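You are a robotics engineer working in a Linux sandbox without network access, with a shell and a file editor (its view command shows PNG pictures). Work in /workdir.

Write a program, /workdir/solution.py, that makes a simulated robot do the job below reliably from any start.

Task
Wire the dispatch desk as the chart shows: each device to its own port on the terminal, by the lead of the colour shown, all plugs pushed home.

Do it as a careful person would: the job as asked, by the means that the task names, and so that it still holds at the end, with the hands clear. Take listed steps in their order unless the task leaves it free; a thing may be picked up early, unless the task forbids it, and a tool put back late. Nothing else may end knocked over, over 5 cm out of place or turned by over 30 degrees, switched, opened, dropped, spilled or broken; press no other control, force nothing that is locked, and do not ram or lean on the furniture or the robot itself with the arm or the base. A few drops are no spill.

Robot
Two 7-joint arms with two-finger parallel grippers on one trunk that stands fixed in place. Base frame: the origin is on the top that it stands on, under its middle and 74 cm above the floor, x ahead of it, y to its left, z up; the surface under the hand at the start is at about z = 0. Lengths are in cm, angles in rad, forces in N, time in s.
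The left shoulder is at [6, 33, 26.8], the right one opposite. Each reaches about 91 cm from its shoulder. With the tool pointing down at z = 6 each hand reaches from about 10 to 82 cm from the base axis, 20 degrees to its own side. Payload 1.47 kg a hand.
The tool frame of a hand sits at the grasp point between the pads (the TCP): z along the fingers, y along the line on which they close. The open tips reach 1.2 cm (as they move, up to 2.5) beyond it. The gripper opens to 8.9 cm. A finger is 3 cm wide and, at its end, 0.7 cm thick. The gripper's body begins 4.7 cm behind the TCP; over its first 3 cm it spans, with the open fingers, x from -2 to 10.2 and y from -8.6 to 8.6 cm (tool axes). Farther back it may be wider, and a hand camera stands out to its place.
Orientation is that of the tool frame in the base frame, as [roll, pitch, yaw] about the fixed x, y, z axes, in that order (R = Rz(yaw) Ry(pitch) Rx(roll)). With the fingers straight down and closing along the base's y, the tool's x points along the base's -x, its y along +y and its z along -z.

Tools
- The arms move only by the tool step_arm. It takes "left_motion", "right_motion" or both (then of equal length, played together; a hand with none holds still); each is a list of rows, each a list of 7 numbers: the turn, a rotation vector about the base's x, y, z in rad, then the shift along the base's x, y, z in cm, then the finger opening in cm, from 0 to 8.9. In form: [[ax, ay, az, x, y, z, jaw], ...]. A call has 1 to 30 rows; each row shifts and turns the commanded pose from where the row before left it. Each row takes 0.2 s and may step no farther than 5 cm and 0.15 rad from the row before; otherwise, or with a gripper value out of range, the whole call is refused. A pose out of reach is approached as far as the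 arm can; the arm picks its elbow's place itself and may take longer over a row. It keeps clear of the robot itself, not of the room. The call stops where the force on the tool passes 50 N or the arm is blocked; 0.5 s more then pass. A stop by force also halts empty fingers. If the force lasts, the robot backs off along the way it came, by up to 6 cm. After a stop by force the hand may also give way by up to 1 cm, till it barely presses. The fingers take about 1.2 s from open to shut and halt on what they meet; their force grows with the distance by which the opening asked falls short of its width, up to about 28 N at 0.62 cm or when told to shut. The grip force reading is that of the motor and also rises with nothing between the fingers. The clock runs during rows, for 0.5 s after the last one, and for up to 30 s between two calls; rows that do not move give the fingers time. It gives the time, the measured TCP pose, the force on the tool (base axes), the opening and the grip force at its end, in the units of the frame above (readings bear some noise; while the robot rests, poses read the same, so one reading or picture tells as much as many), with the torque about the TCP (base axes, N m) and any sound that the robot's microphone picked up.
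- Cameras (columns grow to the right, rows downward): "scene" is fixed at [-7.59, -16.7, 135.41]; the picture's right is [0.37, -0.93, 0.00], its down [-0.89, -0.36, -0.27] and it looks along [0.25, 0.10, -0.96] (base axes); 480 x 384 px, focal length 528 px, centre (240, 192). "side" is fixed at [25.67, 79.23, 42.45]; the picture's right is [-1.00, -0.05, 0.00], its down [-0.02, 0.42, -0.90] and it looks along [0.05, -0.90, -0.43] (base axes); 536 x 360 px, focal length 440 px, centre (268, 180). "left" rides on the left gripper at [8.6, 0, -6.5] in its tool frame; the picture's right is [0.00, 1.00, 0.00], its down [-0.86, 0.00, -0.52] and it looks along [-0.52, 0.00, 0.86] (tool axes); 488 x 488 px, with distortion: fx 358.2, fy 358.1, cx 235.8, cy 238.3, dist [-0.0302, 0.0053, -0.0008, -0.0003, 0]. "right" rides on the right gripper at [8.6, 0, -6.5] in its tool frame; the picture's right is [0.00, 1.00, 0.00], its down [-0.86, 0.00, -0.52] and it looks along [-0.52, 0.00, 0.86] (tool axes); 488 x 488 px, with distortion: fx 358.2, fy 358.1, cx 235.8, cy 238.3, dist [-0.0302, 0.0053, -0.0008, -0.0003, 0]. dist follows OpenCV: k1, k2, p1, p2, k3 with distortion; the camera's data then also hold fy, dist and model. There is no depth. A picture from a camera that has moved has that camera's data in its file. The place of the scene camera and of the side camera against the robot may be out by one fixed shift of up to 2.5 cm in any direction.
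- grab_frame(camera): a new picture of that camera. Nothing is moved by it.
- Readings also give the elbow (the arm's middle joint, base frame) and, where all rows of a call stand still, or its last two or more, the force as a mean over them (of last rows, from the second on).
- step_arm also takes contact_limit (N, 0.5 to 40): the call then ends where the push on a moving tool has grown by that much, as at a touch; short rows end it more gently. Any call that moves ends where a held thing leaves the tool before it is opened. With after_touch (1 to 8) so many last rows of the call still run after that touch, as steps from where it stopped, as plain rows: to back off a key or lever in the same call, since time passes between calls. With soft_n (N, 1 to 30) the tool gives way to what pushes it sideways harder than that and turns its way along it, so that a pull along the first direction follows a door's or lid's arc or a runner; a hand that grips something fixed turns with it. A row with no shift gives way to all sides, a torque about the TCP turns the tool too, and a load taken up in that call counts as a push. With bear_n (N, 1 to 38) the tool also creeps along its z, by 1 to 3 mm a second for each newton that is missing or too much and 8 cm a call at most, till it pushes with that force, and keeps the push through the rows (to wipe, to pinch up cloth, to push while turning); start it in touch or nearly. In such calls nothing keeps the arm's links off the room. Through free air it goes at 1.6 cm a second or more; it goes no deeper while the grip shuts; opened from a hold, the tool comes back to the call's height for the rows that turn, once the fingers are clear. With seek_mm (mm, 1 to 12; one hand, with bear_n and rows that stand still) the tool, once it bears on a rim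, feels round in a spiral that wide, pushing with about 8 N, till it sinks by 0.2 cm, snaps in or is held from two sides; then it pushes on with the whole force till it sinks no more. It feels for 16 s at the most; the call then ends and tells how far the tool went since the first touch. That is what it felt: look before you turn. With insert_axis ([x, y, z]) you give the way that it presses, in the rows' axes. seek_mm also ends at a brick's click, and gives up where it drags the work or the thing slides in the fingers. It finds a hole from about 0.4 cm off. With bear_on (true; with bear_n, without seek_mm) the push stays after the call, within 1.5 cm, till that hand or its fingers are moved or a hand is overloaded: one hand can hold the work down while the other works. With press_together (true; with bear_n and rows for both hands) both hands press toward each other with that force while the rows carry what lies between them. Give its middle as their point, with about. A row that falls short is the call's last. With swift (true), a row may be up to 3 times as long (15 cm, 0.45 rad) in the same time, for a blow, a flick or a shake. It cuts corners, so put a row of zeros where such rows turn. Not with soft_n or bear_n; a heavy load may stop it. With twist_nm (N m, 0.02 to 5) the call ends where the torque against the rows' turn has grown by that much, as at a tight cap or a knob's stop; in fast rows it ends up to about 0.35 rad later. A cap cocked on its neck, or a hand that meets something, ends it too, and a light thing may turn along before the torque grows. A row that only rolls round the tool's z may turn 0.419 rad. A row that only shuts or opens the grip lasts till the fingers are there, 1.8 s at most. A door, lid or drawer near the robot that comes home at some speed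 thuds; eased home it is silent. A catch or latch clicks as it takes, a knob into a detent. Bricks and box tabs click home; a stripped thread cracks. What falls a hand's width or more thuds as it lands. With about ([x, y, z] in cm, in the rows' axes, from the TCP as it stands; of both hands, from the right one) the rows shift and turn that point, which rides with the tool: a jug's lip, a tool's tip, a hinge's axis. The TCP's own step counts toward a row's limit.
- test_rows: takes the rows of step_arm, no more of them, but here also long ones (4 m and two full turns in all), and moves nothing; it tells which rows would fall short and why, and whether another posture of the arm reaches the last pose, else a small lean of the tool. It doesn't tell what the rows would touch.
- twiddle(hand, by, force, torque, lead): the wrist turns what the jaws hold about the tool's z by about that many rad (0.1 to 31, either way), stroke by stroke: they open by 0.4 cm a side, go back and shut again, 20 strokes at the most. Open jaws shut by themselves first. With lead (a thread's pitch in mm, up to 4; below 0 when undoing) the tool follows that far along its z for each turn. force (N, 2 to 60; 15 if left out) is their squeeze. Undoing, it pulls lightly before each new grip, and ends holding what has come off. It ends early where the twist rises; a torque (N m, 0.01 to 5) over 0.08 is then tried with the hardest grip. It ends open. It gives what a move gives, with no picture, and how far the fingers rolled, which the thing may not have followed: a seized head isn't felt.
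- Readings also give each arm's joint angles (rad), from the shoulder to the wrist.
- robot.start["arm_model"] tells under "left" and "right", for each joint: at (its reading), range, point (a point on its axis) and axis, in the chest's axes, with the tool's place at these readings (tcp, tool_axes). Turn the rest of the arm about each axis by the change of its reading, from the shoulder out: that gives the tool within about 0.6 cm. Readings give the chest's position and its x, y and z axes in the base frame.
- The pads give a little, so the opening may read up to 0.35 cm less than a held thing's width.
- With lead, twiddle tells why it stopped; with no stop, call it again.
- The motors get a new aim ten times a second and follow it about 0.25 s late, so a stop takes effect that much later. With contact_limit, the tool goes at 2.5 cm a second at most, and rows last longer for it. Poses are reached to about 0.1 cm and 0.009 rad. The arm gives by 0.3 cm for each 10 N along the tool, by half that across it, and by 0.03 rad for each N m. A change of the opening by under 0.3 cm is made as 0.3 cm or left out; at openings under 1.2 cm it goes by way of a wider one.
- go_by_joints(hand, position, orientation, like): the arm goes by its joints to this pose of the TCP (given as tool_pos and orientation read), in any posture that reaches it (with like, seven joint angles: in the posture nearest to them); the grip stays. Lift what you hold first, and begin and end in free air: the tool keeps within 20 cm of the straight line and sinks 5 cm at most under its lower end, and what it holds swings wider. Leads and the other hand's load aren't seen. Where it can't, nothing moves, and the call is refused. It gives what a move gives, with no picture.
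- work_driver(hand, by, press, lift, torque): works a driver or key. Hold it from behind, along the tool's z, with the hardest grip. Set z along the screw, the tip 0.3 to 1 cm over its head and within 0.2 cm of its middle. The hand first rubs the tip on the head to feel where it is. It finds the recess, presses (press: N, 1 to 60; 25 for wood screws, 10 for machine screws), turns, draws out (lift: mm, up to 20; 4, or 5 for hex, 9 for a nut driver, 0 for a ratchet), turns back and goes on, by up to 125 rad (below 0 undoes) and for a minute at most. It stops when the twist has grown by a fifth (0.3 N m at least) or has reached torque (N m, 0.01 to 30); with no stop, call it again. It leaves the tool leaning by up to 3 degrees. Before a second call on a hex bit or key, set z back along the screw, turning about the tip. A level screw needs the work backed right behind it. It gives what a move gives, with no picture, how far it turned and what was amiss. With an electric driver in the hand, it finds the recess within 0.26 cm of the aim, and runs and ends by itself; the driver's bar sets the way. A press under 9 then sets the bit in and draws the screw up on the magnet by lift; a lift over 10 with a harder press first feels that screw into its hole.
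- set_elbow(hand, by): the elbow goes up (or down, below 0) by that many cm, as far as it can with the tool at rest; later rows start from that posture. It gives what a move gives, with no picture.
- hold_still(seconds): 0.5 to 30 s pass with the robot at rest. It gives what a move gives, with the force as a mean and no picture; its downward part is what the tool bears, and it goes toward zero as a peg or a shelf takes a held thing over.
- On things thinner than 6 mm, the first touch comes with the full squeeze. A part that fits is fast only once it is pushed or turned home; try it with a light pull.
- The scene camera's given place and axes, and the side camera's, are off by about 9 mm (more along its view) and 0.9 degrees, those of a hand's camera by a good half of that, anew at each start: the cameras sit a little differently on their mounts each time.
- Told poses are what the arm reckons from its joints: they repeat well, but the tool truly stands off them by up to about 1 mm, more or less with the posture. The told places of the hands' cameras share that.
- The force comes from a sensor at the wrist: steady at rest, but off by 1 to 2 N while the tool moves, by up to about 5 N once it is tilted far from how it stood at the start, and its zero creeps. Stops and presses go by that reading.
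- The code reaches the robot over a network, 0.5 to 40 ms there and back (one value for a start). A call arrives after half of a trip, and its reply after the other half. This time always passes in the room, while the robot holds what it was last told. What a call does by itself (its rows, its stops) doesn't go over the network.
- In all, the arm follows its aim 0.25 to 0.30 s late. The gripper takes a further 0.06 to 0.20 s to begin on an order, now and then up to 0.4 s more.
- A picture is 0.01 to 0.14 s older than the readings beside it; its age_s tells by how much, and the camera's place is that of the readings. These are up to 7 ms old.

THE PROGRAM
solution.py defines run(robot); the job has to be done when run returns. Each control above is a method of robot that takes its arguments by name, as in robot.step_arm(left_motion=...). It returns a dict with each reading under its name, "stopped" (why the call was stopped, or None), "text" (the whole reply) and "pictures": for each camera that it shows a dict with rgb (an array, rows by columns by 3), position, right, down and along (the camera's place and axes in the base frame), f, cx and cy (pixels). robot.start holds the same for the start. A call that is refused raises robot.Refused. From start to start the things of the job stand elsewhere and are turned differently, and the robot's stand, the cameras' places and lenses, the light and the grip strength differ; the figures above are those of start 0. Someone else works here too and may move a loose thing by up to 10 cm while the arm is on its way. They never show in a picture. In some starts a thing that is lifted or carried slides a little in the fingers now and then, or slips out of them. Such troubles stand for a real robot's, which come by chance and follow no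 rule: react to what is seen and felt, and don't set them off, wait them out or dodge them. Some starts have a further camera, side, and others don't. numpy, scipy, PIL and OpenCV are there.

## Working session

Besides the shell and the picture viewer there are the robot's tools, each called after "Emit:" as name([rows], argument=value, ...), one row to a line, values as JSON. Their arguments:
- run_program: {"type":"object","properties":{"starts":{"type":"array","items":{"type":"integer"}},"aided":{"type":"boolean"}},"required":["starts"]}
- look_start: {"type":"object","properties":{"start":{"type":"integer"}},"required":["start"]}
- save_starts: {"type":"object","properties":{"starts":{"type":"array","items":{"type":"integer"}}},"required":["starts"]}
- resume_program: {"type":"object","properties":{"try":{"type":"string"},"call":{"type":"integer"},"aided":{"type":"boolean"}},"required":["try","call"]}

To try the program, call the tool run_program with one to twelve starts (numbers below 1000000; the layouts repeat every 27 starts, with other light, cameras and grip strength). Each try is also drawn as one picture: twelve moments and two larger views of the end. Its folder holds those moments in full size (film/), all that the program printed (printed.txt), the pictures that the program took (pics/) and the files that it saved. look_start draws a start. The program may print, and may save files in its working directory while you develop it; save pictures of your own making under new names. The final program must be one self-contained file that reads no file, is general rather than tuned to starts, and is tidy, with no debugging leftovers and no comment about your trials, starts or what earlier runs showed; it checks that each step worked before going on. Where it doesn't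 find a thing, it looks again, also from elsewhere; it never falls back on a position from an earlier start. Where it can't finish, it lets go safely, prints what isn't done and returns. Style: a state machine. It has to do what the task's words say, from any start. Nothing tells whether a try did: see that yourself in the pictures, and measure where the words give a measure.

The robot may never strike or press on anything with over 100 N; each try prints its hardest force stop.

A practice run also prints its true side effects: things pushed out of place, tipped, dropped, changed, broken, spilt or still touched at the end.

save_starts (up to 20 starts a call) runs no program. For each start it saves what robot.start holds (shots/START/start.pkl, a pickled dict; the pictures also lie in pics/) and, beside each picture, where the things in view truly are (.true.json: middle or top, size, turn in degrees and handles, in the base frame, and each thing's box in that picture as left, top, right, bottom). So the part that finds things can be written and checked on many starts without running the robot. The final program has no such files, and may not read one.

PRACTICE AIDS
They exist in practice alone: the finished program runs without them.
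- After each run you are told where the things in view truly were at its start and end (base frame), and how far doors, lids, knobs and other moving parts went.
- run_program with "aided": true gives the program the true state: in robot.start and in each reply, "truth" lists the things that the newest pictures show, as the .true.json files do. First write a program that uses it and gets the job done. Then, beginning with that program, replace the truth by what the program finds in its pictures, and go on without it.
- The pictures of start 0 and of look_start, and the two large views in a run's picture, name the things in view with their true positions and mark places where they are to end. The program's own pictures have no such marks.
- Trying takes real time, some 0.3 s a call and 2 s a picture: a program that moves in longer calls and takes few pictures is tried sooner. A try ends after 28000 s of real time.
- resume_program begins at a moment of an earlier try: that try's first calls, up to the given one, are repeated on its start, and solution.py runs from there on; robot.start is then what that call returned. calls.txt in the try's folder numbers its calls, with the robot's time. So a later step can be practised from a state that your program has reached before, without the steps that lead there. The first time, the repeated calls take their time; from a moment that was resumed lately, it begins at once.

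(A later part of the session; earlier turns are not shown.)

```bash
cd /workdir && cat src/d_sockets.py src/e_leads.py
```

```text
# ------------------------------------------------------------------------------------ sockets

@dataclass(eq=False)
class Socket:
    place: np.ndarray
    kind: str
    colour: str = ""
    filled: bool = False
    snapped: bool = False
    presses: int = 0


@dataclass
class Row:
    """The row of devices, known by its sockets from left to right."""
    sockets: list

    @property
    def face_x(self):
        return np.median([socket.place[0] for socket in self.sockets])

    @property
    def span(self):
        return self.sockets[-1].place[1] - 6.0, self.sockets[0].place[1] + 7.0

    @property
    def middle(self):
        return np.mean(self.span)

    def of(self, colour):
        return [socket for socket in self.sockets if socket.colour == colour]


def socket_sightings(view, face_x, middle_y, half_span):
    """Dark openings of a socket's size on the devices' fronts, as (point, kind, contrast)."""
    cell = 0.04
    ys, zs = np.arange(middle_y - half_span, middle_y + half_span, cell), np.arange(1.0, 6.5, cell)
    grid = np.stack(np.broadcast_arrays(face_x, ys[None], zs[:, None]), -1)
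    grey = view.warp(view.rgb.astype(np.float32).mean(2), grid)
    shade = np.log(grey + 15)
    scores = []
    for kind, (width, height) in SOCKET_SIZE.items():
        inner = 0.6 if kind == "round" else 0.8
        size = [int(inner * side / cell) // 2 * 2 + 1 for side in (width, height)]
        inside = cv2.blur(shade, size)
        spread = np.sqrt(np.maximum(cv2.blur(shade ** 2, size) - inside ** 2, 0))
        beside, above = cv2.blur(shade, (5, size[1])), cv2.blur(shade, (size[0], 5))
        across, up = int((width / 2 + 0.22) / cell), int((height / 2 + 0.22) / cell)
        around = np.min([np.roll(beside, across, 1), np.roll(beside, -across, 1),
                         np.roll(above, up, 0), np.roll(above, -up, 0)], 0)
        scores.append(around - inside - spread)
    usable = cv2.erode(view.warp(view.clear_of_fingers(), grid), np.ones((37, 49)), borderValue=0)
    best = np.max(scores, 0) * usable
    found = []
    for row, col in np.argwhere((best > 0.12) & (best == ndimage.maximum_filter(best, (25, 45)))):
        kind = list(SOCKET_SIZE)[np.argmax([score[row, col] for score in scores])]
        centre = np.array([col, row], float)
        for axis, side in enumerate(SOCKET_SIZE[kind]):
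            spots = np.arange(-6, 6.1, 0.5)
            band = np.linspace(-0.2, 0.2, 7) * SOCKET_SIZE[kind][1 - axis] / cell
            edges = []
            for sign in (1, -1):
                out, across = sign * np.eye(2)[axis], np.eye(2)[1 - axis]
                uv = centre + (side / 2 / cell + spots)[None, :, None] * out + band[:, None, None] * across
                slope = ndimage.gaussian_filter1d(sample(grey, uv).mean(0), 2.5, order=1, mode="nearest")
                edges.append(sign * edge_offsets(slope[None], spots)[0][0])
            centre[axis] += np.mean(edges)
        point = np.array([face_x, ys[0] + centre[0] * cell, zs[0] + centre[1] * cell])
        found.append((point, kind, best[row, col]))
    return found


def locate_sockets(views):
    """The sockets that the views show, from left to right, by stereo along the row of devices."""
    face_x = np.mean([view.onto_plane(view.centre, 2, 3.0)[0] for view in views])
    for search in (7.0, 1.0):
        seen = [(view.place, point, kind, contrast) for view in views
                for point, kind, contrast in socket_sightings(view, face_x, view.place[1], 14.0)]
        if len(seen) < 2:
            return []
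        eyes, points, kinds, contrasts = (np.array(column) for column in zip(*seen))

        def on_face(x):
            return eyes + (points - eyes) * ((x - eyes[:, :1]) / (points - eyes)[:, :1])

        def agreement(x):
            gaps = np.linalg.norm((on_face(x)[:, None] - on_face(x)[None]) * [0, 1, 0.5], axis=2)
            return np.sum(np.exp(-(gaps / 0.25) ** 2) * (kinds[:, None] == kinds[None]))

        face_x = max(face_x + np.arange(-search, search, 0.02), key=agreement)
    points = on_face(face_x)
    level = max(points[:, 2], key=lambda z: contrasts @ (np.abs(points[:, 2] - z) < 0.25))
    unused = np.abs(points[:, 2] - level) < 0.5
    sockets = []
    for index in np.argsort(-contrasts):
        if unused[index]:
            same = unused & (np.abs(points[:, 1] - points[index, 1]) < 1.0)
            unused &= ~same
            kind = max(SOCKET_SIZE, key=lambda name: contrasts[same & (kinds == name)].sum())
            sockets.append((contrasts[same].sum(), Socket(np.median(points[same], 0), kind)))
    strongest = sorted(sockets, key=lambda entry: -entry[0])[:2 * len(COLOURS)]
    return sorted((socket for _, socket in strongest), key=lambda socket: -socket.place[1])


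def split_row(sockets):
    """The terminal's evenly spaced ports and the devices' sockets, or None if the row isn't whole."""
    count = len(COLOURS)
    for first in range(len(sockets) - count + 1):
        ports = sockets[first:first + count]
        gaps = -np.diff([port.place[1] for port in ports])
        devices = sockets[:first] + sockets[first + count:]
        if np.all(np.abs(gaps - PORT_PITCH) < 0.5) and sorted(s.kind for s in ports) == sorted(s.kind for s in devices):
            return ports, devices
    return None


# ------------------------------------------------------------------------------ colours, chart

HUES = {"red": (2, 20), "yellow": (47, 20), "green": (135, 38), "blue": (220, 30)}
TINTS = {"red": (1, -0.6, -0.4), "yellow": (0.4, 0.6, -1), "green": (-0.6, 1, -0.4),
         "blue": (-0.8, -0.2, 1), "white": (0.2, 0.3, 0.5)}


def balanced(view):
    """The picture with the colour cast of its mostly grey background taken out."""
    rgb = view.rgb.astype(np.float32)
    lit = rgb[::4, ::4][rgb[::4, ::4].min(2) > 55] if rgb.min(2).max() > 55 else rgb.reshape(-1, 3) + 1
    cast = np.median(lit / lit.mean(1, keepdims=True), 0)
    return rgb / cast


def colour_maps(view):
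    """For each colour of lead, how much each pixel looks like it, from 0 to 1."""
    rgb = cv2.GaussianBlur(balanced(view), (0, 0), 0.6)
    hue = cv2.cvtColor(rgb, cv2.COLOR_RGB2HSV)[..., 0]
    saturation = (rgb.max(2) - rgb.min(2)) / (rgb.max(2) + 25)
    vivid = np.clip((saturation - 0.16) / 0.2, 0, 1)
    maps = {colour: vivid * (np.abs((hue - middle + 180) % 360 - 180) < width)
            for colour, (middle, width) in HUES.items()}
    pale = rgb.min(2)
    desk = cv2.medianBlur(np.clip(rgb.mean(2), 0, 255).astype(np.uint8), 61).astype(np.float32)
    maps["white"] = np.clip((pale / (desk + 1) - 1.06) / 0.16, 0, 1) * (1 - vivid)
    return maps


def read_chart(view, face_x):
    """The chart's coloured lines, in the order of their devices and in the order of their ports."""
    rows, cols = np.mgrid[:view.rgb.shape[0], :view.rgb.shape[1]]
    spots = view.onto_plane(np.stack([cols, rows], -1), 0, face_x + 22)
    maps = colour_maps(view)
    on_chart = (view.clear_of_fingers(0.0) > 0) & (spots[..., 2] > 3)
    tops, feet = {}, {}
    for colour in HUES:
        labels, count = ndimage.label((maps[colour] > 0.6) & on_chart)
        sizes = np.bincount(labels.ravel(), minlength=count + 1)
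        sizes[0] = 0
        line = spots[sizes[labels] >= max(40, 0.15 * sizes.max())]
        if len(line) == 0 or np.ptp(line[:, 2]) < 4:
            return None
        tops[colour] = np.median(line[line[:, 2] > line[:, 2].max() - 0.8], 0)
        feet[colour] = np.median(line[line[:, 2] < line[:, 2].min() + 0.8], 0)
    for ends in (tops, feet):
        if np.ptp([end[2] for end in ends.values()]) > 2.0:
            return None
    return [sorted(HUES, key=lambda colour: -ends[colour][1]) for ends in (tops, feet)]


def assign_colours(ports, devices, chart):
    """Give each socket its lead's colour; the round ones take the chart's one white line."""
    for sockets, order in zip((devices, ports), chart):
        others = [socket for socket in sockets if socket.kind != "round"]
        if len(others) != len(order):
            return False
        for socket in sockets:
            socket.colour = "white"
        for socket, colour in zip(others, order):
            socket.colour = colour
    kinds = {port.colour: port.kind for port in ports}
    return all(device.kind == kinds[device.colour] for device in devices)


# -------------------------------------------------------------------------------------- plugs

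@dataclass
class Plug:
    """The body of a plug; the columns of axes point along its nose, to its left and up."""
    centre: np.ndarray
    axes: np.ndarray
    quality: float = 0.0
    socket: Socket = None

    @property
    def heading(self):
        return np.arctan2(self.axes[1, 0], self.axes[0, 0])

    def changed(self, change):
        """The plug shifted and turned by a change given in its own axes."""
        return Plug(self.centre + self.axes @ change[:3],
                    self.axes @ Rotation.from_rotvec(change[3:]).as_matrix())


def seated_plug(socket):
    return Plug(socket.place - [BODY_HALF[0], 0, 0], np.eye(3), 1.0, socket)


def body_outline(plug, view):
    """Points on the outline of a plug's body in its own axes, and their normals in the picture."""
    eye = (view.place - plug.centre) @ plug.axes
    inner = BODY_HALF - BODY_ROUNDING
    points, normals = [], []
    for along in range(3):
        first, second = (along + 1) % 3, (along + 2) % 3
        for signs in ((1, 1), (1, -1), (-1, 1), (-1, -1)):
            corner, out = np.zeros(3), np.zeros(3)
            corner[[first, second]] = signs * inner[[first, second]]
            facing = signs * (eye - corner)[[first, second]]
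            if facing[0] * facing[1] >= 0:
                continue
            out[[first, second]] = signs * np.abs(facing[::-1]) / np.linalg.norm(facing)
            shares = np.linspace(-0.9, 0.9, int(10 * inner[along]) + 2)
            line = corner + BODY_ROUNDING * out + np.outer(shares * inner[along], np.eye(3)[along])
            if along == 1 and corner[0] < 0:
                line = line[np.abs(line[:, 1]) > 0.33]
            uv = view.project(plug.centre + line @ plug.axes.T)
            run = (uv[-1] - uv[0]) / max(np.linalg.norm(uv[-1] - uv[0]), 1e-6)
            normal = np.array([-run[1], run[0]])
            normal *= np.sign(normal @ (uv[0] - view.project(plug.centre)))
            points.append(line)
            normals.append(np.tile(normal, (len(line), 1)))
    return np.vstack(points), np.vstack(normals)


def fit_plug(views, colour, guess, spread):
    """Fit a plug's body to its outline in the views.

    spread says how far the guess may be out: along, across, up, roll, pitch, yaw.
    """
    spread = np.array(spread, float)
    tints = [cv2.GaussianBlur(balanced(view) @ np.float32(TINTS[colour]), (0, 0), 0.7) for view in views]
    masks = [view.clear_of_fingers(-0.03) for view in views]
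    scales = [view.focal[0] / np.linalg.norm(view.place - guess.centre) for view in views]
    trials = np.random.default_rng(0).uniform(-2, 2, (2500, 6)) * spread
    turns = Rotation.from_rotvec(trials[:, 3:]).as_matrix()
    score = np.zeros(len(trials))
    for view, tint, scale in zip(views, tints, scales):
        points, normals = (part[::2] for part in body_outline(guess, view))
        uv = view.project(guess.centre + (trials[:, None, :3] + points @ turns.transpose(0, 2, 1)) @ guess.axes.T)
        drop = sample(tint, uv - 0.22 * scale * normals, 0) - sample(tint, uv + 0.22 * scale * normals, 0)
        score += np.tanh(drop / 50).mean(1)
    change = trials[np.argmax(score / len(views) - 0.01 * np.sum((trials / spread) ** 2, 1))]
    for reach in (0.35, 0.25, 0.15):
        plug, seen = guess.changed(change), []
        for view, tint, mask, scale in zip(views, tints, masks, scales):
            points, normals = body_outline(plug, view)
            uv = view.project(plug.centre + points @ plug.axes.T)
            spots = np.arange(-1, 1.01, 0.5 / max(reach * scale, 2)) * max(reach * scale, 2)
            profile = sample(tint, uv[:, None] + spots[:, None] * normals[:, None])
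            offsets, peaks = edge_offsets(-np.gradient(profile, axis=1), spots)
            shown = sample(mask, uv, 0) > 0
            seen.append((points, uv + offsets[:, None] * normals, normals, shown, shown & (peaks > 1.2)))

        def misfit(params):
            body = guess.changed(params)
            gaps = np.concatenate([np.sum((view.project(body.centre + points @ body.axes.T) - found) * normals, 1)[good]
                                   / max(0.2 * reach * scale, 0.6)
                                   for view, scale, (points, found, normals, _, good) in zip(views, scales, seen)])
            return np.r_[np.sign(gaps) * np.sqrt(np.log1p(gaps ** 2)), params / spread]

        fit = least_squares(misfit, change, x_scale=spread, max_nfev=20)
        change = fit.x
    plug = guess.changed(change)
    plug.quality = np.sum(np.abs(fit.fun[:-6]) < 1.0) / max(sum(entry[3].sum() for entry in seen), 20)
    return plug


# -------------------------------------------------------------------------------------- leads

@dataclass
class Lead:
    """A lead as seen: the plugs for its left and right socket, the way between them, and what lies on it."""
    colour: str
    plugs: list
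    path: np.ndarray
    under: set = field(default_factory=set)

    @property
    def loose_ends(self):
        return [end for end in (0, 1) if self.plugs[end].socket is None]

    @property
    def seated_ends(self):
        return [end for end in (0, 1) if self.plugs[end].socket is not None]

    @property
    def done(self):
        return not self.loose_ends

    @property
    def length(self):
        return np.linalg.norm(np.diff(self.path, axis=0), axis=1).sum()

    @property
    def solid(self):
        """Points all along the cable and round the plugs' bodies."""
        rim = np.array([(along, aside, 0.6) for along in np.linspace(-1.3, 2.3, 7) for aside in (-0.6, 0.6)])
        return np.vstack([self.path, *(plug.centre + rim @ plug.axes.T for plug in self.plugs)])


def cable_offset(view, colour, spot):
    """The sideways shift that brings a spot (x, y, heading) onto the cable, or None if none is near."""
    across = np.arange(-1.0, 1.01, 0.1)
    points = (np.r_[spot[:2], 0.3] + np.linspace(-1.2, 1.2, 9)[:, None, None] * unit(spot[2])
              + across[:, None] * unit(spot[2] + np.pi / 2))
    shown = sample(colour_maps(view)[colour], view.project(points))
    if np.mean(shown.max(1) > 0.4) < 0.7:
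        return None
    return np.average(across, weights=shown.sum(0)) * unit(spot[2] + np.pi / 2)


class DeskMap:
    """The desk top from above, pieced together from views, as one map for each colour."""

    CELL = 0.1

    def __init__(self, views, row):
        self.views = views
        self.origin = np.array([-8.0, row.middle - 75.0])
        self.grid = np.stack(np.meshgrid(np.arange(580), np.arange(1500), indexing="ij"), -1) * self.CELL + self.origin
        self.maps = [colour_maps(view) for view in views]
        self.masks = [self.desk_mask(view, row) for view in views]
        self.cables, self.source = self.layer(CABLE_RADIUS)
        self.bodies, _ = self.layer(1.3)

    @staticmethod
    def desk_mask(view, row):
        """Where the view shows the desk rather than the fingers, the devices or the robot's feet."""
        mask = view.clear_of_fingers()
        ring = np.array([unit(angle) for angle in np.linspace(0, 2 * np.pi, 16)])
        solids = [np.stack(np.meshgrid([row.face_x - 0.15, row.face_x + 25], row.span, [0, 12]), -1).reshape(-1, 3)]
        for foot, radius in FEET:
            solids.append(np.vstack([np.r_[foot, z] + (radius + 0.4) * ring for z in range(0, 33, 4)]))
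        for corners in solids:
            corners = corners[(corners - view.place) @ view.axes[2] > 3]
            if len(corners) > 2:
                local = (corners - view.place) @ view.axes.T
                uv = local[:, :2] / local[:, 2:] * view.focal * 0.99 + view.centre
                cv2.fillConvexPoly(mask, cv2.convexHull(uv.astype(np.int32)), 0)
        return mask

    def layer(self, height):
        """The colour maps on a level plane, each spot taken from the view nearest to it."""
        layers = {colour: np.zeros(self.grid.shape[:2], np.float32) for colour in COLOURS}
        source, nearest = np.full(self.grid.shape[:2], -1), np.full(self.grid.shape[:2], np.inf)
        for index, (view, maps, mask) in enumerate(zip(self.views, self.maps, self.masks)):
            strip = np.s_[:, slice(*np.searchsorted(self.grid[0, :, 1], view.place[1] + np.array([-32, 32])))]
            points = np.concatenate([self.grid[strip], np.full(self.grid[strip].shape[:2] + (1,), height)], 2)
            if points.size == 0:
                continue
            uv = view.project(points).astype(np.float32)
            distance = np.linalg.norm(points - view.place, axis=2)
            better = (cv2.remap(mask, uv, None, cv2.INTER_NEAREST) > 0) & (distance < nearest[strip])
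            nearest[strip][better], source[strip][better] = distance[better], index
            for colour in COLOURS:
                layers[colour][strip][better] = cv2.remap(maps[colour], uv, None, cv2.INTER_LINEAR)[better]
        return layers, source

    def at(self, layer, points, order=1):
        return sample(layer, ((points[..., :2] - self.origin) / self.CELL)[..., ::-1], order)

    def loose_plugs(self, colour, seated):
        """Blobs of a plug's size and colour, the best first, fitted but not yet pointed."""
        layer = self.bodies[colour]
        blur = cv2.GaussianBlur(layer, (0, 0), 0.7 / self.CELL)
        body = np.stack(np.meshgrid(np.linspace(-1.4, 1.4, 15), np.linspace(-0.7, 0.7, 8)), -1).reshape(-1, 2)
        shifts = np.stack(np.meshgrid(*[np.linspace(-0.8, 0.8, 9)] * 2), -1).reshape(-1, 2)
        headings = np.radians(np.arange(0, 180, 10))
        turned = np.array([body @ spin("z", heading)[:2, :2].T for heading in headings])
        beside = np.array([(body[:15] * [1, 0] + [0, side]) @ spin("z", heading)[:2, :2].T
                           for heading in headings for side in (1.5, -1.5)]).reshape(len(headings), -1, 2)
        blobs = []
        for spot in self.grid[(blur > 0.36) & (blur == cv2.dilate(blur, np.ones((25, 25))))]:
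            centres = (spot + shifts)[:, None, None]
            score = self.at(layer, centres + turned).mean(2) - 0.5 * self.at(layer, centres + beside).mean(2)
            shift, turn = np.unravel_index(score.argmax(), score.shape)
            centre = np.r_[spot + shifts[shift], BODY_HALF[2]]
            if score.max() > 0.45 and all(np.linalg.norm((centre - plug.centre)[:2]) > 3.5 for plug in seated):
                blobs.append((score.max(), Plug(centre, spin("z", headings[turn]))))
        plugs = []
        for score, guess in sorted(blobs, key=lambda blob: -blob[0])[:4]:
            plug = fit_plug(self.views_of(guess.centre), colour, guess, (0.2, 0.2, 0.12, 0.02, 0.06, 0.08))
            plug.quality = (plug.quality + score) / 2
            if plug.quality > 0.45 and all(np.linalg.norm(plug.centre - other.centre) > 1.4 for other in plugs):
                plugs.append(plug)
        return sorted(plugs, key=lambda plug: -plug.quality)

    def views_of(self, point):
        """The two nearest views that show a point."""
        def rank(view):
            return np.linalg.norm(view.place - point) + 100 * (sample(view.clear_of_fingers(0.4), view.project(point[None]), 0)[0] == 0)
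        return sorted(self.views, key=rank)[:2]

    def heights(self, points, seated):
        """How high a cable runs at the points, given its seated plugs."""
        heights = np.full(points.shape[:-1], CABLE_RADIUS)
        for plug in seated:
            distance = np.linalg.norm(points - plug.centre[:2] + [BOOT_END, 0], axis=-1)
            heights = np.maximum(heights, plug.centre[2] * np.exp(-(distance / SAG_LENGTH) ** 2))
        return heights

    def shown(self, colour, points):
        """How much points in space look like a colour, each in the view that is nearest to it."""
        sources, values = self.at(self.source, points, 0), np.zeros(len(points))
        for index, view in enumerate(self.views):
            values[sources == index] = sample(self.maps[index][colour], view.project(points[sources == index]))
        return values

    def trace(self, colour, seated, start, end=None):
        """The cable's way from start to end or as far as it shows, and the share of it that shows."""
        own = cv2.resize(self.cables[colour], None, fx=0.5, fy=0.5, interpolation=cv2.INTER_AREA)
        grid = self.grid[::2, ::2] + self.CELL / 2
        heights = self.heights(grid, seated)
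        aloft = heights > CABLE_RADIUS
        own[aloft] = self.shown(colour, np.c_[grid[aloft], heights[aloft]])
        hidden = np.max([*self.cables.values(), self.source < 0], 0)[::2, ::2]
        cost = 1 / (0.03 + 0.12 * hidden + own)
        index = np.arange(cost.size).reshape(cost.shape)
        links = [(index[:-1], index[1:], 1.0), (index[:, :-1], index[:, 1:], 1.0),
                 (index[:-1, :-1], index[1:, 1:], 1.414), (index[:-1, 1:], index[1:, :-1], 1.414)]
        heads, tails = (np.concatenate([link[side].ravel() for link in links]) for side in (0, 1))
        lengths = np.concatenate([np.full(link[0].size, link[2]) for link in links])
        graph = sparse.csr_matrix((lengths * (cost.flat[heads] + cost.flat[tails]), (heads, tails)), (cost.size,) * 2)

        def cell(point):
            return np.ravel_multi_index(((point[:2] - self.origin) / (2 * self.CELL)).astype(int), cost.shape, "clip")

        first = cell(start)
        costs, before = dijkstra(graph, False, first, return_predecessors=True)
        before[first] = first
        steps, ancestor = (index.ravel() != first) * 1, before
        for _ in range(10):
            steps, ancestor = steps + steps[ancestor], ancestor[ancestor]
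        nodes = [np.argmax(steps * (own.ravel() > 0.5) * (costs < 6 * steps)) if end is None else cell(end)]
        while nodes[-1] != first:
            nodes.append(before[nodes[-1]])
        path = ndimage.gaussian_filter1d(grid.reshape(-1, 2)[nodes[::-1]], 2.5, axis=0, mode="nearest")
        return resampled(path, 0.2), np.mean(own.flat[nodes] > 0.3)

    def find_lead(self, colour, sockets):
        """The lead that belongs in the two sockets, or None. A plug that is hidden is guessed, with quality 0."""
        seated = [seated_plug(socket) for socket in sockets if socket.filled]
        plugs = seated + (self.loose_plugs(colour, seated) if len(seated) < 2 else [])
        ends = [plug.centre - BOOT_END * plug.axes[:, 0] * (plug.socket is not None) for plug in plugs]
        for other in [*range(1, len(plugs)), None] if plugs else []:
            path, shown = self.trace(colour, seated, ends[0], None if other is None else ends[other])
            if shown > 0.6 and len(path) > 80:
                break
        else:
            return None
        if other is None:
            heading = np.arctan2(*(path[-1] - path[-12])[::-1])
            plugs = [plugs[0], Plug(np.r_[path[-1], BODY_HALF[2]], spin("z", heading))]
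        else:
            plugs = [plugs[0], plugs[other]]
        path = np.c_[path, self.heights(path, seated)]
        if plugs[0].socket is sockets[1] or (not seated and plugs[0].centre[1] < plugs[1].centre[1]):
            plugs, path = plugs[::-1], path[::-1]
        under = {other for other in COLOURS if other != colour and np.any(
            (self.shown(colour, path) < 0.3) & (self.shown(other, path) > 0.6))}
        for plug, way in zip(plugs, (path, path[::-1])):
            if not plug.socket:
                way[:, 2] = np.maximum(way[:, 2], plug.centre[2] * np.exp(-(0.2 * np.arange(len(way)) / 7) ** 2))
                if (way[18] - plug.centre)[:2] @ plug.axes[:2, 0] > 0:
                    plug.axes = plug.axes * [-1, -1, 1]
        first, last = (10 if plug.socket else 20 for plug in plugs)
        boots = [plug.centre - BOOT_END * plug.axes[:, 0] for plug in plugs]
        path = np.vstack([plugs[0].centre, boots[0], path[first:-last], boots[1], plugs[1].centre])
        return Lead(colour, plugs, resampled(path, 0.25), under)


def resampled(path, spacing=None, count=None):
    """A path with evenly spaced points: about spacing apart, or so many."""
    run = np.r_[0, np.cumsum(np.linalg.norm(np.diff(path, axis=0), axis=1))]
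    marks = np.linspace(0, run[-1], count or max(2, int(round(run[-1] / spacing)) + 1))
    return np.stack([np.interp(marks, run, column) for column in path.T], 1)
```

```bash
cd /workdir && cat src/f_model.py src/g_plan.py
```

```text
# ------------------------------------------------------------------- models of lead and hand

NODES = 13
STIFFNESS = 2000.0       # a cable's bending stiffness, and ...
PLUG_DRAG = 30.0         # ... a plug's friction, both against the friction of 1 cm of cable
DEVICE_HEIGHT = 14.0
GRIP_JAW = 2.6
GRIP_LEAN = np.radians(12)
GRIP_BACK = 0.6          # the pads' middle stands this far behind the middle of the plug's body
LIFT = 5.0
WRIST_HEIGHT = 27.0      # above the finger tips

# Corners of the hand at GRIP_JAW: forward, sideways and up from the middle of the finger tips.
HAND_CORNERS = np.array([(ahead, sign * aside, above) for sign in (1, -1) for aheads, aside, above in (
    ((-1.6, 1.6), 2.0, 0.0), ((-0.8, 0.8), 2.75, 0.8), ((-1.7, 1.7), 3.4, 3.8), ((-2.0, 2.0), 6.3, 6.8),
    ((-3.7, 3.7), 3.0, 9.5), ((-2.0, 2.0), 6.3, 9.5), ((5.8,), 2.0, 11.5), ((-11.0,), 2.0, 9.5),
    ((-11.0, 5.8), 4.0, 15.0)) for ahead in aheads])


def refined(lines, times):
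    """Polylines (along the last axis but one) with each stretch cut into so many parts."""
    count = lines.shape[-2]
    marks = np.linspace(0, count - 1, (count - 1) * times + 1)
    weights = np.maximum(0, 1 - np.abs(marks[:, None] - np.arange(count)))
    return weights @ lines


def directions(nodes):
    steps = np.diff(nodes, axis=-2)
    return np.unwrap(np.arctan2(steps[..., 1], steps[..., 0]))


def dragged(nodes, held, tracks, seated):
    """The shapes that a lead takes while one of its nodes is led along each of the tracks.

    The lead is a stiff rod that slides on the desk. tracks holds x, y and the turn since the
    start for each step; seated lists the nodes that sit in a socket.
    """
    count = len(nodes) - 1
    length = np.linalg.norm(np.diff(nodes, axis=0), axis=1).mean()
    start = directions(nodes)
    index = np.arange(count + 1)
    lever = length * ((index[:count] < index[:, None]) * 1.0 - (index[:count] < held))
    bending = np.diff(np.eye(count), axis=0)
    bending = STIFFNESS / length * bending.T @ bending
    friction = np.r_[PLUG_DRAG, np.full(count - 1, length), PLUG_DRAG]
    clamp, turning = np.zeros(count), np.zeros(count)
    for node in (held, *seated):
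        friction *= 0.1 + 0.9 * ramp(np.abs(index - node) * length, 6.0, 14.0)
        clamp[min(node, count - 1)] = 20 * STIFFNESS
    turning[min(held, count - 1)] = 1
    anchored = np.isin(index, seated)
    angles = np.tile(start, (len(tracks), 1))
    shapes = [np.tile(nodes, (len(tracks), 1, 1))]
    for step in tracks.transpose(1, 0, 2)[1:]:
        rest = np.where(anchored[:, None], nodes, shapes[-1])
        for _ in range(5):
            slip = step[:, None, :2] + lever @ flat_unit(angles) - rest
            weights = np.where(anchored, 60.0, friction / (np.linalg.norm(slip, axis=2) + 0.15))
            pull = lever.T @ (weights[..., None] * slip)
            slope = (np.sum(pull * flat_unit(angles + np.pi / 2), 2) + angles @ bending
                     + clamp * (angles - start - turning * step[:, 2:]))
            curve = (lever.T * weights[:, None]) @ lever * np.cos(angles[:, None] - angles[..., None])
            curve += bending + np.eye(count) * (clamp + np.linalg.norm(pull, axis=2))[:, None]
            angles = angles - np.linalg.solve(curve, slope[..., None])[..., 0]
        shapes.append(step[:, None, :2] + lever @ flat_unit(angles))
    return np.stack(shapes, 1)


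def grip_poses(spots, lean=0.0, roll=0.0, floor=0.1, back=0.0):
    """Tool poses for gripping at spots (x, y, heading), with the lowest corner of a finger at floor."""
    height = floor + FINGER_HALF_WIDTH * np.sin(lean) + (GRIP_JAW / 2 + 0.7) * abs(np.sin(roll))
    offset = [-back, 0, height] - tip_reach(2 * BODY_HALF[1]) * tool_axes(0.0, lean, roll)[:, 2]
    heading = spots[..., 2]
    places = spots[..., :2] + offset[0] * flat_unit(heading) + offset[1] * flat_unit(heading + np.pi / 2)
    return np.stack(np.broadcast_arrays(places[..., 0], places[..., 1], offset[2], heading, lean, roll), -1)


def hand_points(poses, corners):
    turns = Rotation.from_euler("ZXY", poses.reshape(-1, 6)[:, [3, 5, 4]] * [1, 1, -1]).as_matrix()
    points = (corners - [0, 0, tip_reach(GRIP_JAW)]) @ turns.transpose(0, 2, 1)
    return poses[..., None, :3] + points.reshape(poses.shape[:-1] + (-1, 3))


def hand_room(poses, row):
    """How far the hand stays from the devices and from the robot's feet."""
    x, y, z = np.moveaxis(hand_points(poses, HAND_CORNERS), -1, 0)
    rooms = [np.max([row.face_x - x, z - DEVICE_HEIGHT, row.span[0] - y, y - row.span[1]], 0)]
    rooms += [np.hypot(x - foot[0], y - foot[1]) - radius - 1.0 for foot, radius in FEET]
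    return np.min(rooms, (0, -1))


def arm_strain(hand, poses):
    """0 for poses that an arm takes with ease, 1 and more for those at the end of its range."""
    wrist = hand_points(poses, np.array([[0.0, 0.0, WRIST_HEIGHT]]))[..., 0, :2]
    reach = np.linalg.norm(wrist - BASE[hand], axis=-1)
    spare = np.linalg.norm(wrist - BASE[OTHER[hand]], axis=-1)
    twist = np.degrees(SIDE[hand] * (poses[..., 3] - np.arctan2(*np.moveaxis(wrist - BASE[hand], -1, 0)[::-1])))
    return (2 * ramp(reach, 20.5, 17.0) + 2 * ramp(reach, 66, 80) + 2 * ramp(spare, 22, 13)
            + 0.3 * ramp(twist, 0, -45) + 2 * ramp(twist, -45, -70) + 2 * ramp(twist, 260, 350))


# ----------------------------------------------------------------------------------- planning

IDLE_SHIFT = 1.5         # added to the cost of a shift that gains next to nothing
AIM_GAP = 4.0            # from the plug's body to the device, where the aim is taken


@dataclass
class Move:
    """One grip and carry: into a socket, or to a better place on the desk."""
    cost: float
    hand: str
    lead: Lead
    plug: Plug               # None for a grip on the cable
    spot: np.ndarray         # x, y and the hand's heading at the grip
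    style: dict              # the arguments of grip_poses
    way: np.ndarray          # the spots through which the grip is carried
    shape: np.ndarray        # how the lead is expected to lie afterwards
    socket: Socket = None

    @property
    def grip(self):
        return grip_poses(self.spot, **self.style)

    @property
    def carry(self):
        return [moved(step, z=LIFT) for step in grip_poses(self.way, **self.style)]

    @property
    def ending(self):
        return moved(self.carry[-1], x=AIM_GAP, z=-LIFT / 2) if self.socket else moved(self.carry[-1], z=-LIFT)

    def likeness(self, other):
        """1 for the same grip at the same place, less for similar moves of the same lead."""
        if self.lead.colour != other.lead.colour or (self.socket is None) != (other.socket is None):
            return 0.0
        if np.linalg.norm(self.spot[:2] - other.spot[:2]) > 2.5:
            return 0.0 if self.socket else 0.25
        return 1.0 if self.hand == other.hand and np.abs(self.grip[3:] - other.grip[3:]).max() < 0.15 else 0.4


class Planner:
    """Weighs the next moves. Costs count roughly the further moves that they are likely to cause."""

    def __init__(self, row, leads, setbacks):
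        self.row = row
        self.setbacks = setbacks
        self.leads = leads
        self.nodes = {lead.colour: resampled(lead.path[:, :2], count=NODES) for lead in leads}
        self.trees = {lead.colour: cKDTree(lead.path[:, :2]) for lead in leads}

    def moves(self):
        moves = []
        for lead in self.leads:
            if not lead.done:
                nodes = self.nodes[lead.colour]
                before = self.trouble(lead, nodes[None], lead.loose_ends)[0]
                for move in (*self.insertions(lead), *self.shifts(lead)):
                    move.cost += 2 * sum(weight * move.likeness(other) for other, weight in self.setbacks) - before
                    if move.socket is None and move.cost > -0.15:
                        move.cost += IDLE_SHIFT
                    moves.append(move)
        return sorted(moves, key=lambda move: move.cost)

    def others(self, lead):
        return [other for other in self.leads if other is not lead]

    def distance(self, other, points):
        return self.trees[other.colour].query(points, distance_upper_bound=8.0)[0]

    def plug_spots(self, lead, shapes, end):
        """Where the plug at one end of the shapes lies; its heading counts the turn that it needs."""
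        angles = directions(shapes)
        chord = shapes[..., -1, :] - shapes[..., 0, :]
        bearing = np.arctan2(chord[..., 0], -chord[..., 1]) - np.pi / 2
        excess = angles.mean(-1) - bearing
        for seated in lead.seated_ends:
            excess = angles[..., -1] if seated else angles[..., 0] + np.pi
        angles = angles - 2 * np.pi * np.round(excess / (2 * np.pi))[..., None]
        heading = angles[..., -1] if end else angles[..., 0] + np.pi
        return np.concatenate([shapes[..., -end, :], heading[..., None]], -1)

    def clutter(self, lead, spots, back, doubt):
        """How much other leads hinder the fingers at the spots: those that lie flat, and those that stand higher."""
        flat, high = np.zeros(len(spots)), np.zeros(len(spots))
        for other in self.others(lead):
            points = other.solid
            offsets = points[:, :2] - spots[:, None, :2]
            along = np.abs(np.sum(offsets * flat_unit(spots[:, None, 2]), 2) + back)
            aside = np.abs(np.sum(offsets * flat_unit(spots[:, None, 2] + np.pi / 2), 2))
            raised = points[:, 2] > 0.55
            gap = np.maximum(along - FINGER_HALF_WIDTH, aside - np.where(points[:, 2] > 1.2, 2.6, 2.0))
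            near = ramp(gap, 0.45 + doubt, 0.15 - 0.5 * doubt)
            on_top = (other.colour in lead.under) & (aside < 0.6)
            flat = np.maximum(flat, near.max(1))
            high = np.maximum(high, (near * (raised | on_top)).max(1))
        return flat, high

    def plug_trouble(self, lead, shapes, end):
        """How hard it would be to take the plug at one end of the shapes straight to its socket."""
        spots = self.plug_spots(lead, shapes, end)
        poses = grip_poses(spots, GRIP_LEAN, back=GRIP_BACK)
        strain = np.min([arm_strain(hand, poses) for hand in HANDS], 0)
        flat, high = self.clutter(lead, spots, GRIP_BACK, 1.5)
        room = hand_room(poses, self.row)
        astray = 2 * ramp(spots[:, 0], 14.0, 2.0) + 2 * ramp(np.abs(spots[:, 1] - self.row.middle), 52.0, 58.0)
        marks = [(move.spot, weight) for move, weight in self.setbacks if move.socket and move.lead.colour == lead.colour]
        marks += [(plug.centre, 2.0) for plug in lead.plugs if not plug.quality]
        tried = sum(weight * ramp(np.linalg.norm(spots[:, :2] - mark[:2], axis=1), 8.0, 2.0) for mark, weight in marks)
        parts = np.array([np.minimum(1.5 * strain, 1.5), 1.5 * ramp(room, 2.5, -0.5), 0.2 * flat + 1.2 * high])
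        return 0.7 * parts.max(0) + 0.3 * parts.sum(0) + astray + tried + 0.2 * np.maximum(-room, 0)

    def pull(self, lead, shapes, end):
        """How far a plug has to go toward its own side; below 0 it would be pushed against its cable."""
        return (1 - 2 * end) * (self.row.of(lead.colour)[end].place[1] - shapes[..., -end, 1])

    def trouble(self, lead, shapes, loose):
        """What a lead that lies in the shapes with these ends loose would still cost, itself and the others."""
        cost = np.zeros(len(shapes))
        troubles = {end: self.plug_trouble(lead, shapes, end) for end in loose}
        if len(loose) == 1:
            cost += troubles[loose[0]]
        elif loose:
            pulls = [self.pull(lead, shapes, end) for end in loose]
            cost += np.min([troubles[end] + troubles[1 - end] * (0.2 + 0.8 * ramp(pulls[end], 12.0, 0.0))
                            + 2.5 * ramp(pulls[end], -8.0, -24.0) for end in loose], 0)
        points = refined(shapes, 5)
        depth = ramp(points[..., 0], self.row.face_x - 16, self.row.face_x - 7)
        cost += ramp(points[:, 8:-8, 0].max(1), self.row.face_x - 5, self.row.face_x)
        for other in self.others(lead):
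            crossings = ramp(self.distance(other, points), 1.5, 0.4)
            if not other.done:
                cost += np.max(crossings * (0.25, 0.25 + 0.4 * depth, 0.5 + 0.8 * depth)[2 - len(loose)], 1)
            elif loose and other.colour in lead.under:
                cost += np.max(crossings * (0.5 + 0.8 * depth), 1)
            for end in other.loose_ends:
                offsets = points - other.plugs[end].centre[:2]
                weight = 1.0 if len(other.loose_ends) == 1 else 0.5
                cost += 0.8 * weight * ramp(np.linalg.norm(offsets, axis=2).min(1), 4.0, 1.5)
                if not loose:
                    swept = np.unwrap(np.arctan2(offsets[..., 1], offsets[..., 0]))
                    cost += 0.6 * weight * (np.abs(swept[:, -1] - swept[:, 0]) > np.pi)
        return cost

    def risk(self, lead, held, films):
        """What may go wrong while a lead is dragged through the shapes of each film."""
        cost = np.zeros(len(films))
        carried = refined(films[:, :, held], 4)
        tails = [end for end in lead.loose_ends if end * (NODES - 1) != held]
        for other in self.others(lead):
            if other.colour in lead.under:
                cost += 0.2 + 0.5 * (self.distance(other, carried).min(1) < 0.6)
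            for end in tails:
                gaps, index = self.trees[other.colour].query(refined(films[:, :, -end], 3), distance_upper_bound=3.0)
                heights = np.r_[other.path[:, 2], 0][index]
                cost += np.max(ramp(gaps, 2.0, 1.0) * (0.08 + 0.4 * ramp(heights, 0.4, 2.0)), 1)
        for end in tails:
            trail = films[:, :, -end]
            cost += ramp(trail[..., 0].max(1) - np.maximum(trail[:, 0, 0], self.row.face_x - 4), 0.0, 4.0)
            for foot, radius in FEET:
                cost += 0.5 * ramp(np.linalg.norm(trail[:, 1:] - foot, axis=2).min(1), radius + 2, radius - 1)
        return cost

    def tautness(self, lead, held, tracks):
        """How much tighter than is good the cable between a seated plug and the grip would be drawn."""
        nodes, worst = self.nodes[lead.colour], np.zeros(len(tracks))
        for end in lead.seated_ends:
            boot = lead.plugs[end].centre[:2] - [BOOT_END, 0]
            length = abs(held / (NODES - 1) - end) * lead.length - 2 * BOOT_END
            away = directions(nodes)[min(held, NODES - 2)] + np.pi * (1 - end)
            slack = length - np.linalg.norm(tracks[..., :2] + BOOT_END * flat_unit(away + tracks[..., 2]) - boot, axis=2)
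            worst = np.minimum(slack[:, 0], 3.0) - slack.min(1)
        return np.maximum(worst, 0)

    def outcomes(self, lead, held, ways, loose):
        """Cost and final shape of a lead for each way of the held node."""
        tracks = refined(ways - [0, 0, ways[0, 0, 2]], 10)
        films = dragged(self.nodes[lead.colour], held, tracks, [end * (NODES - 1) for end in lead.seated_ends])
        travel = np.linalg.norm(np.diff(ways[..., :2], axis=1), axis=2).sum(1)
        cost = (self.trouble(lead, films[:, -1], loose) + self.risk(lead, held, films)
                + self.tautness(lead, held, tracks) + 0.003 * travel)
        return cost, films[:, -1]

    def offers(self, lead, plug, ways, style, costs, shapes, socket=None):
        """The best few of the ways for each hand that can take the grip."""
        grip = grip_poses(ways[0, 0], **style)
        if hand_room(grip, self.row) < 0.4:
            return
        carries = grip_poses(refined(ways, 5), **style) + [0, 0, LIFT, 0, 0, 0]
        costs = costs + 3 * ramp(hand_room(carries[:, 1:], self.row).min(1), 0.6, -0.4)
        if socket is None:
            costs = costs + 3 * ramp(hand_room(grip_poses(ways[:, -1], **style), self.row), 1.0, 0.0)
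        for hand in HANDS:
            strain = arm_strain(hand, carries).max(1)
            for best in np.argsort(costs + strain)[:3]:
                if strain[best] < 1.8:
                    yield Move(costs[best] + strain[best], hand, lead, plug, ways[best, 0], style,
                               ways[best], shapes[best], socket)

    def insertions(self, lead):
        for end in lead.loose_ends:
            plug, socket, side = lead.plugs[end], self.row.of(lead.colour)[end], 1 - 2 * end
            if not plug.quality:
                continue
            heading = self.plug_spots(lead, self.nodes[lead.colour], end)[2]
            start = np.r_[plug.centre[:2], heading + wrap(plug.heading - heading)]
            goal = np.array([socket.place[0] - BODY_HALF[0] - AIM_GAP, socket.place[1], 0.0])
            ways = [np.linspace(start, goal, 4)]
            for depth in (9, 13, 17, 21, 25):
                for beyond in (-10, 0, 8, 16):
                    turn = np.array([self.row.face_x - depth, goal[1] + side * beyond, 0.6 * start[2]])
                    lane = np.array([turn[0], start[1] + np.clip((turn[1] - start[1]) / 3, -10, 10), start[2]])
                    ways.append([start, lane, turn, goal])
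            ways = np.array(ways)
            home = np.concatenate([ways, ways[:, -1:] + [AIM_GAP, 0, 0]], 1)
            costs, shapes = self.outcomes(lead, end * (NODES - 1), home, [e for e in lead.loose_ends if e != end])
            if not lead.seated_ends:
                nodes = self.nodes[lead.colour]
                costs += 4 * ramp(self.pull(lead, nodes, end), -8.0, -24.0)
                costs -= 0.6 * ramp(nodes[:, 0].mean(), self.row.face_x - 16, self.row.face_x - 6)
            flat, high = (part[0] for part in self.clutter(lead, start[None], GRIP_BACK, 0.0))
            floor = max(plug.centre[2] - BODY_HALF[2], 0.45 if flat > 0.2 else 0.1)
            style = dict(lean=GRIP_LEAN, floor=floor, back=GRIP_BACK)
            yield from self.offers(lead, plug, ways, style, costs + 0.15 * flat + 2 * high - 0.5, shapes, socket)

    def shifts(self, lead):
        nodes = self.nodes[lead.colour]
        ring = flat_unit(np.radians(np.arange(0, 360, 30)))
        steps = np.array([[*(far * way), turn] for far, turn in ((5, 0), (10, -0.5), (10, 0.5), (17, 0)) for way in ring])
        for held in (0, 2, 4, 6, 8, 10, 12):
            end = {0: 0, NODES - 1: 1}.get(held)
            plug = None if end is None else lead.plugs[end]
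            if any(abs(held - end * (NODES - 1)) < 5 for end in lead.seated_ends) or (plug and not plug.quality):
                continue
            if plug:
                start = np.r_[plug.centre[:2], plug.heading]
            else:
                start = np.r_[nodes[held], directions(nodes)[held - 1:held + 1].mean()]
            ways = np.stack([np.tile(start, (len(steps), 1)), start + steps], 1)
            costs, shapes = self.outcomes(lead, held, ways, lead.loose_ends)
            flat, high = (part[0] for part in self.clutter(lead, start[None], 0.0, 0.0))
            costs = costs + 0.5 + 2 * high + (0.15 * flat if plug else 0.1 + 2 * flat)
            for heading in wrap(start[2]) + np.pi * np.array([-1, 0, 1]):
                for roll in np.radians((0, -16, 16, -28, 28) if plug else (0,)):
                    floor = 0.08 if not plug else 0.45 if flat > 0.2 and not roll else 0.12
                    yield from self.offers(lead, plug, ways + [0, 0, heading - start[2]], dict(roll=roll, floor=floor),
                                           costs + 0.3 * abs(roll), shapes)
```

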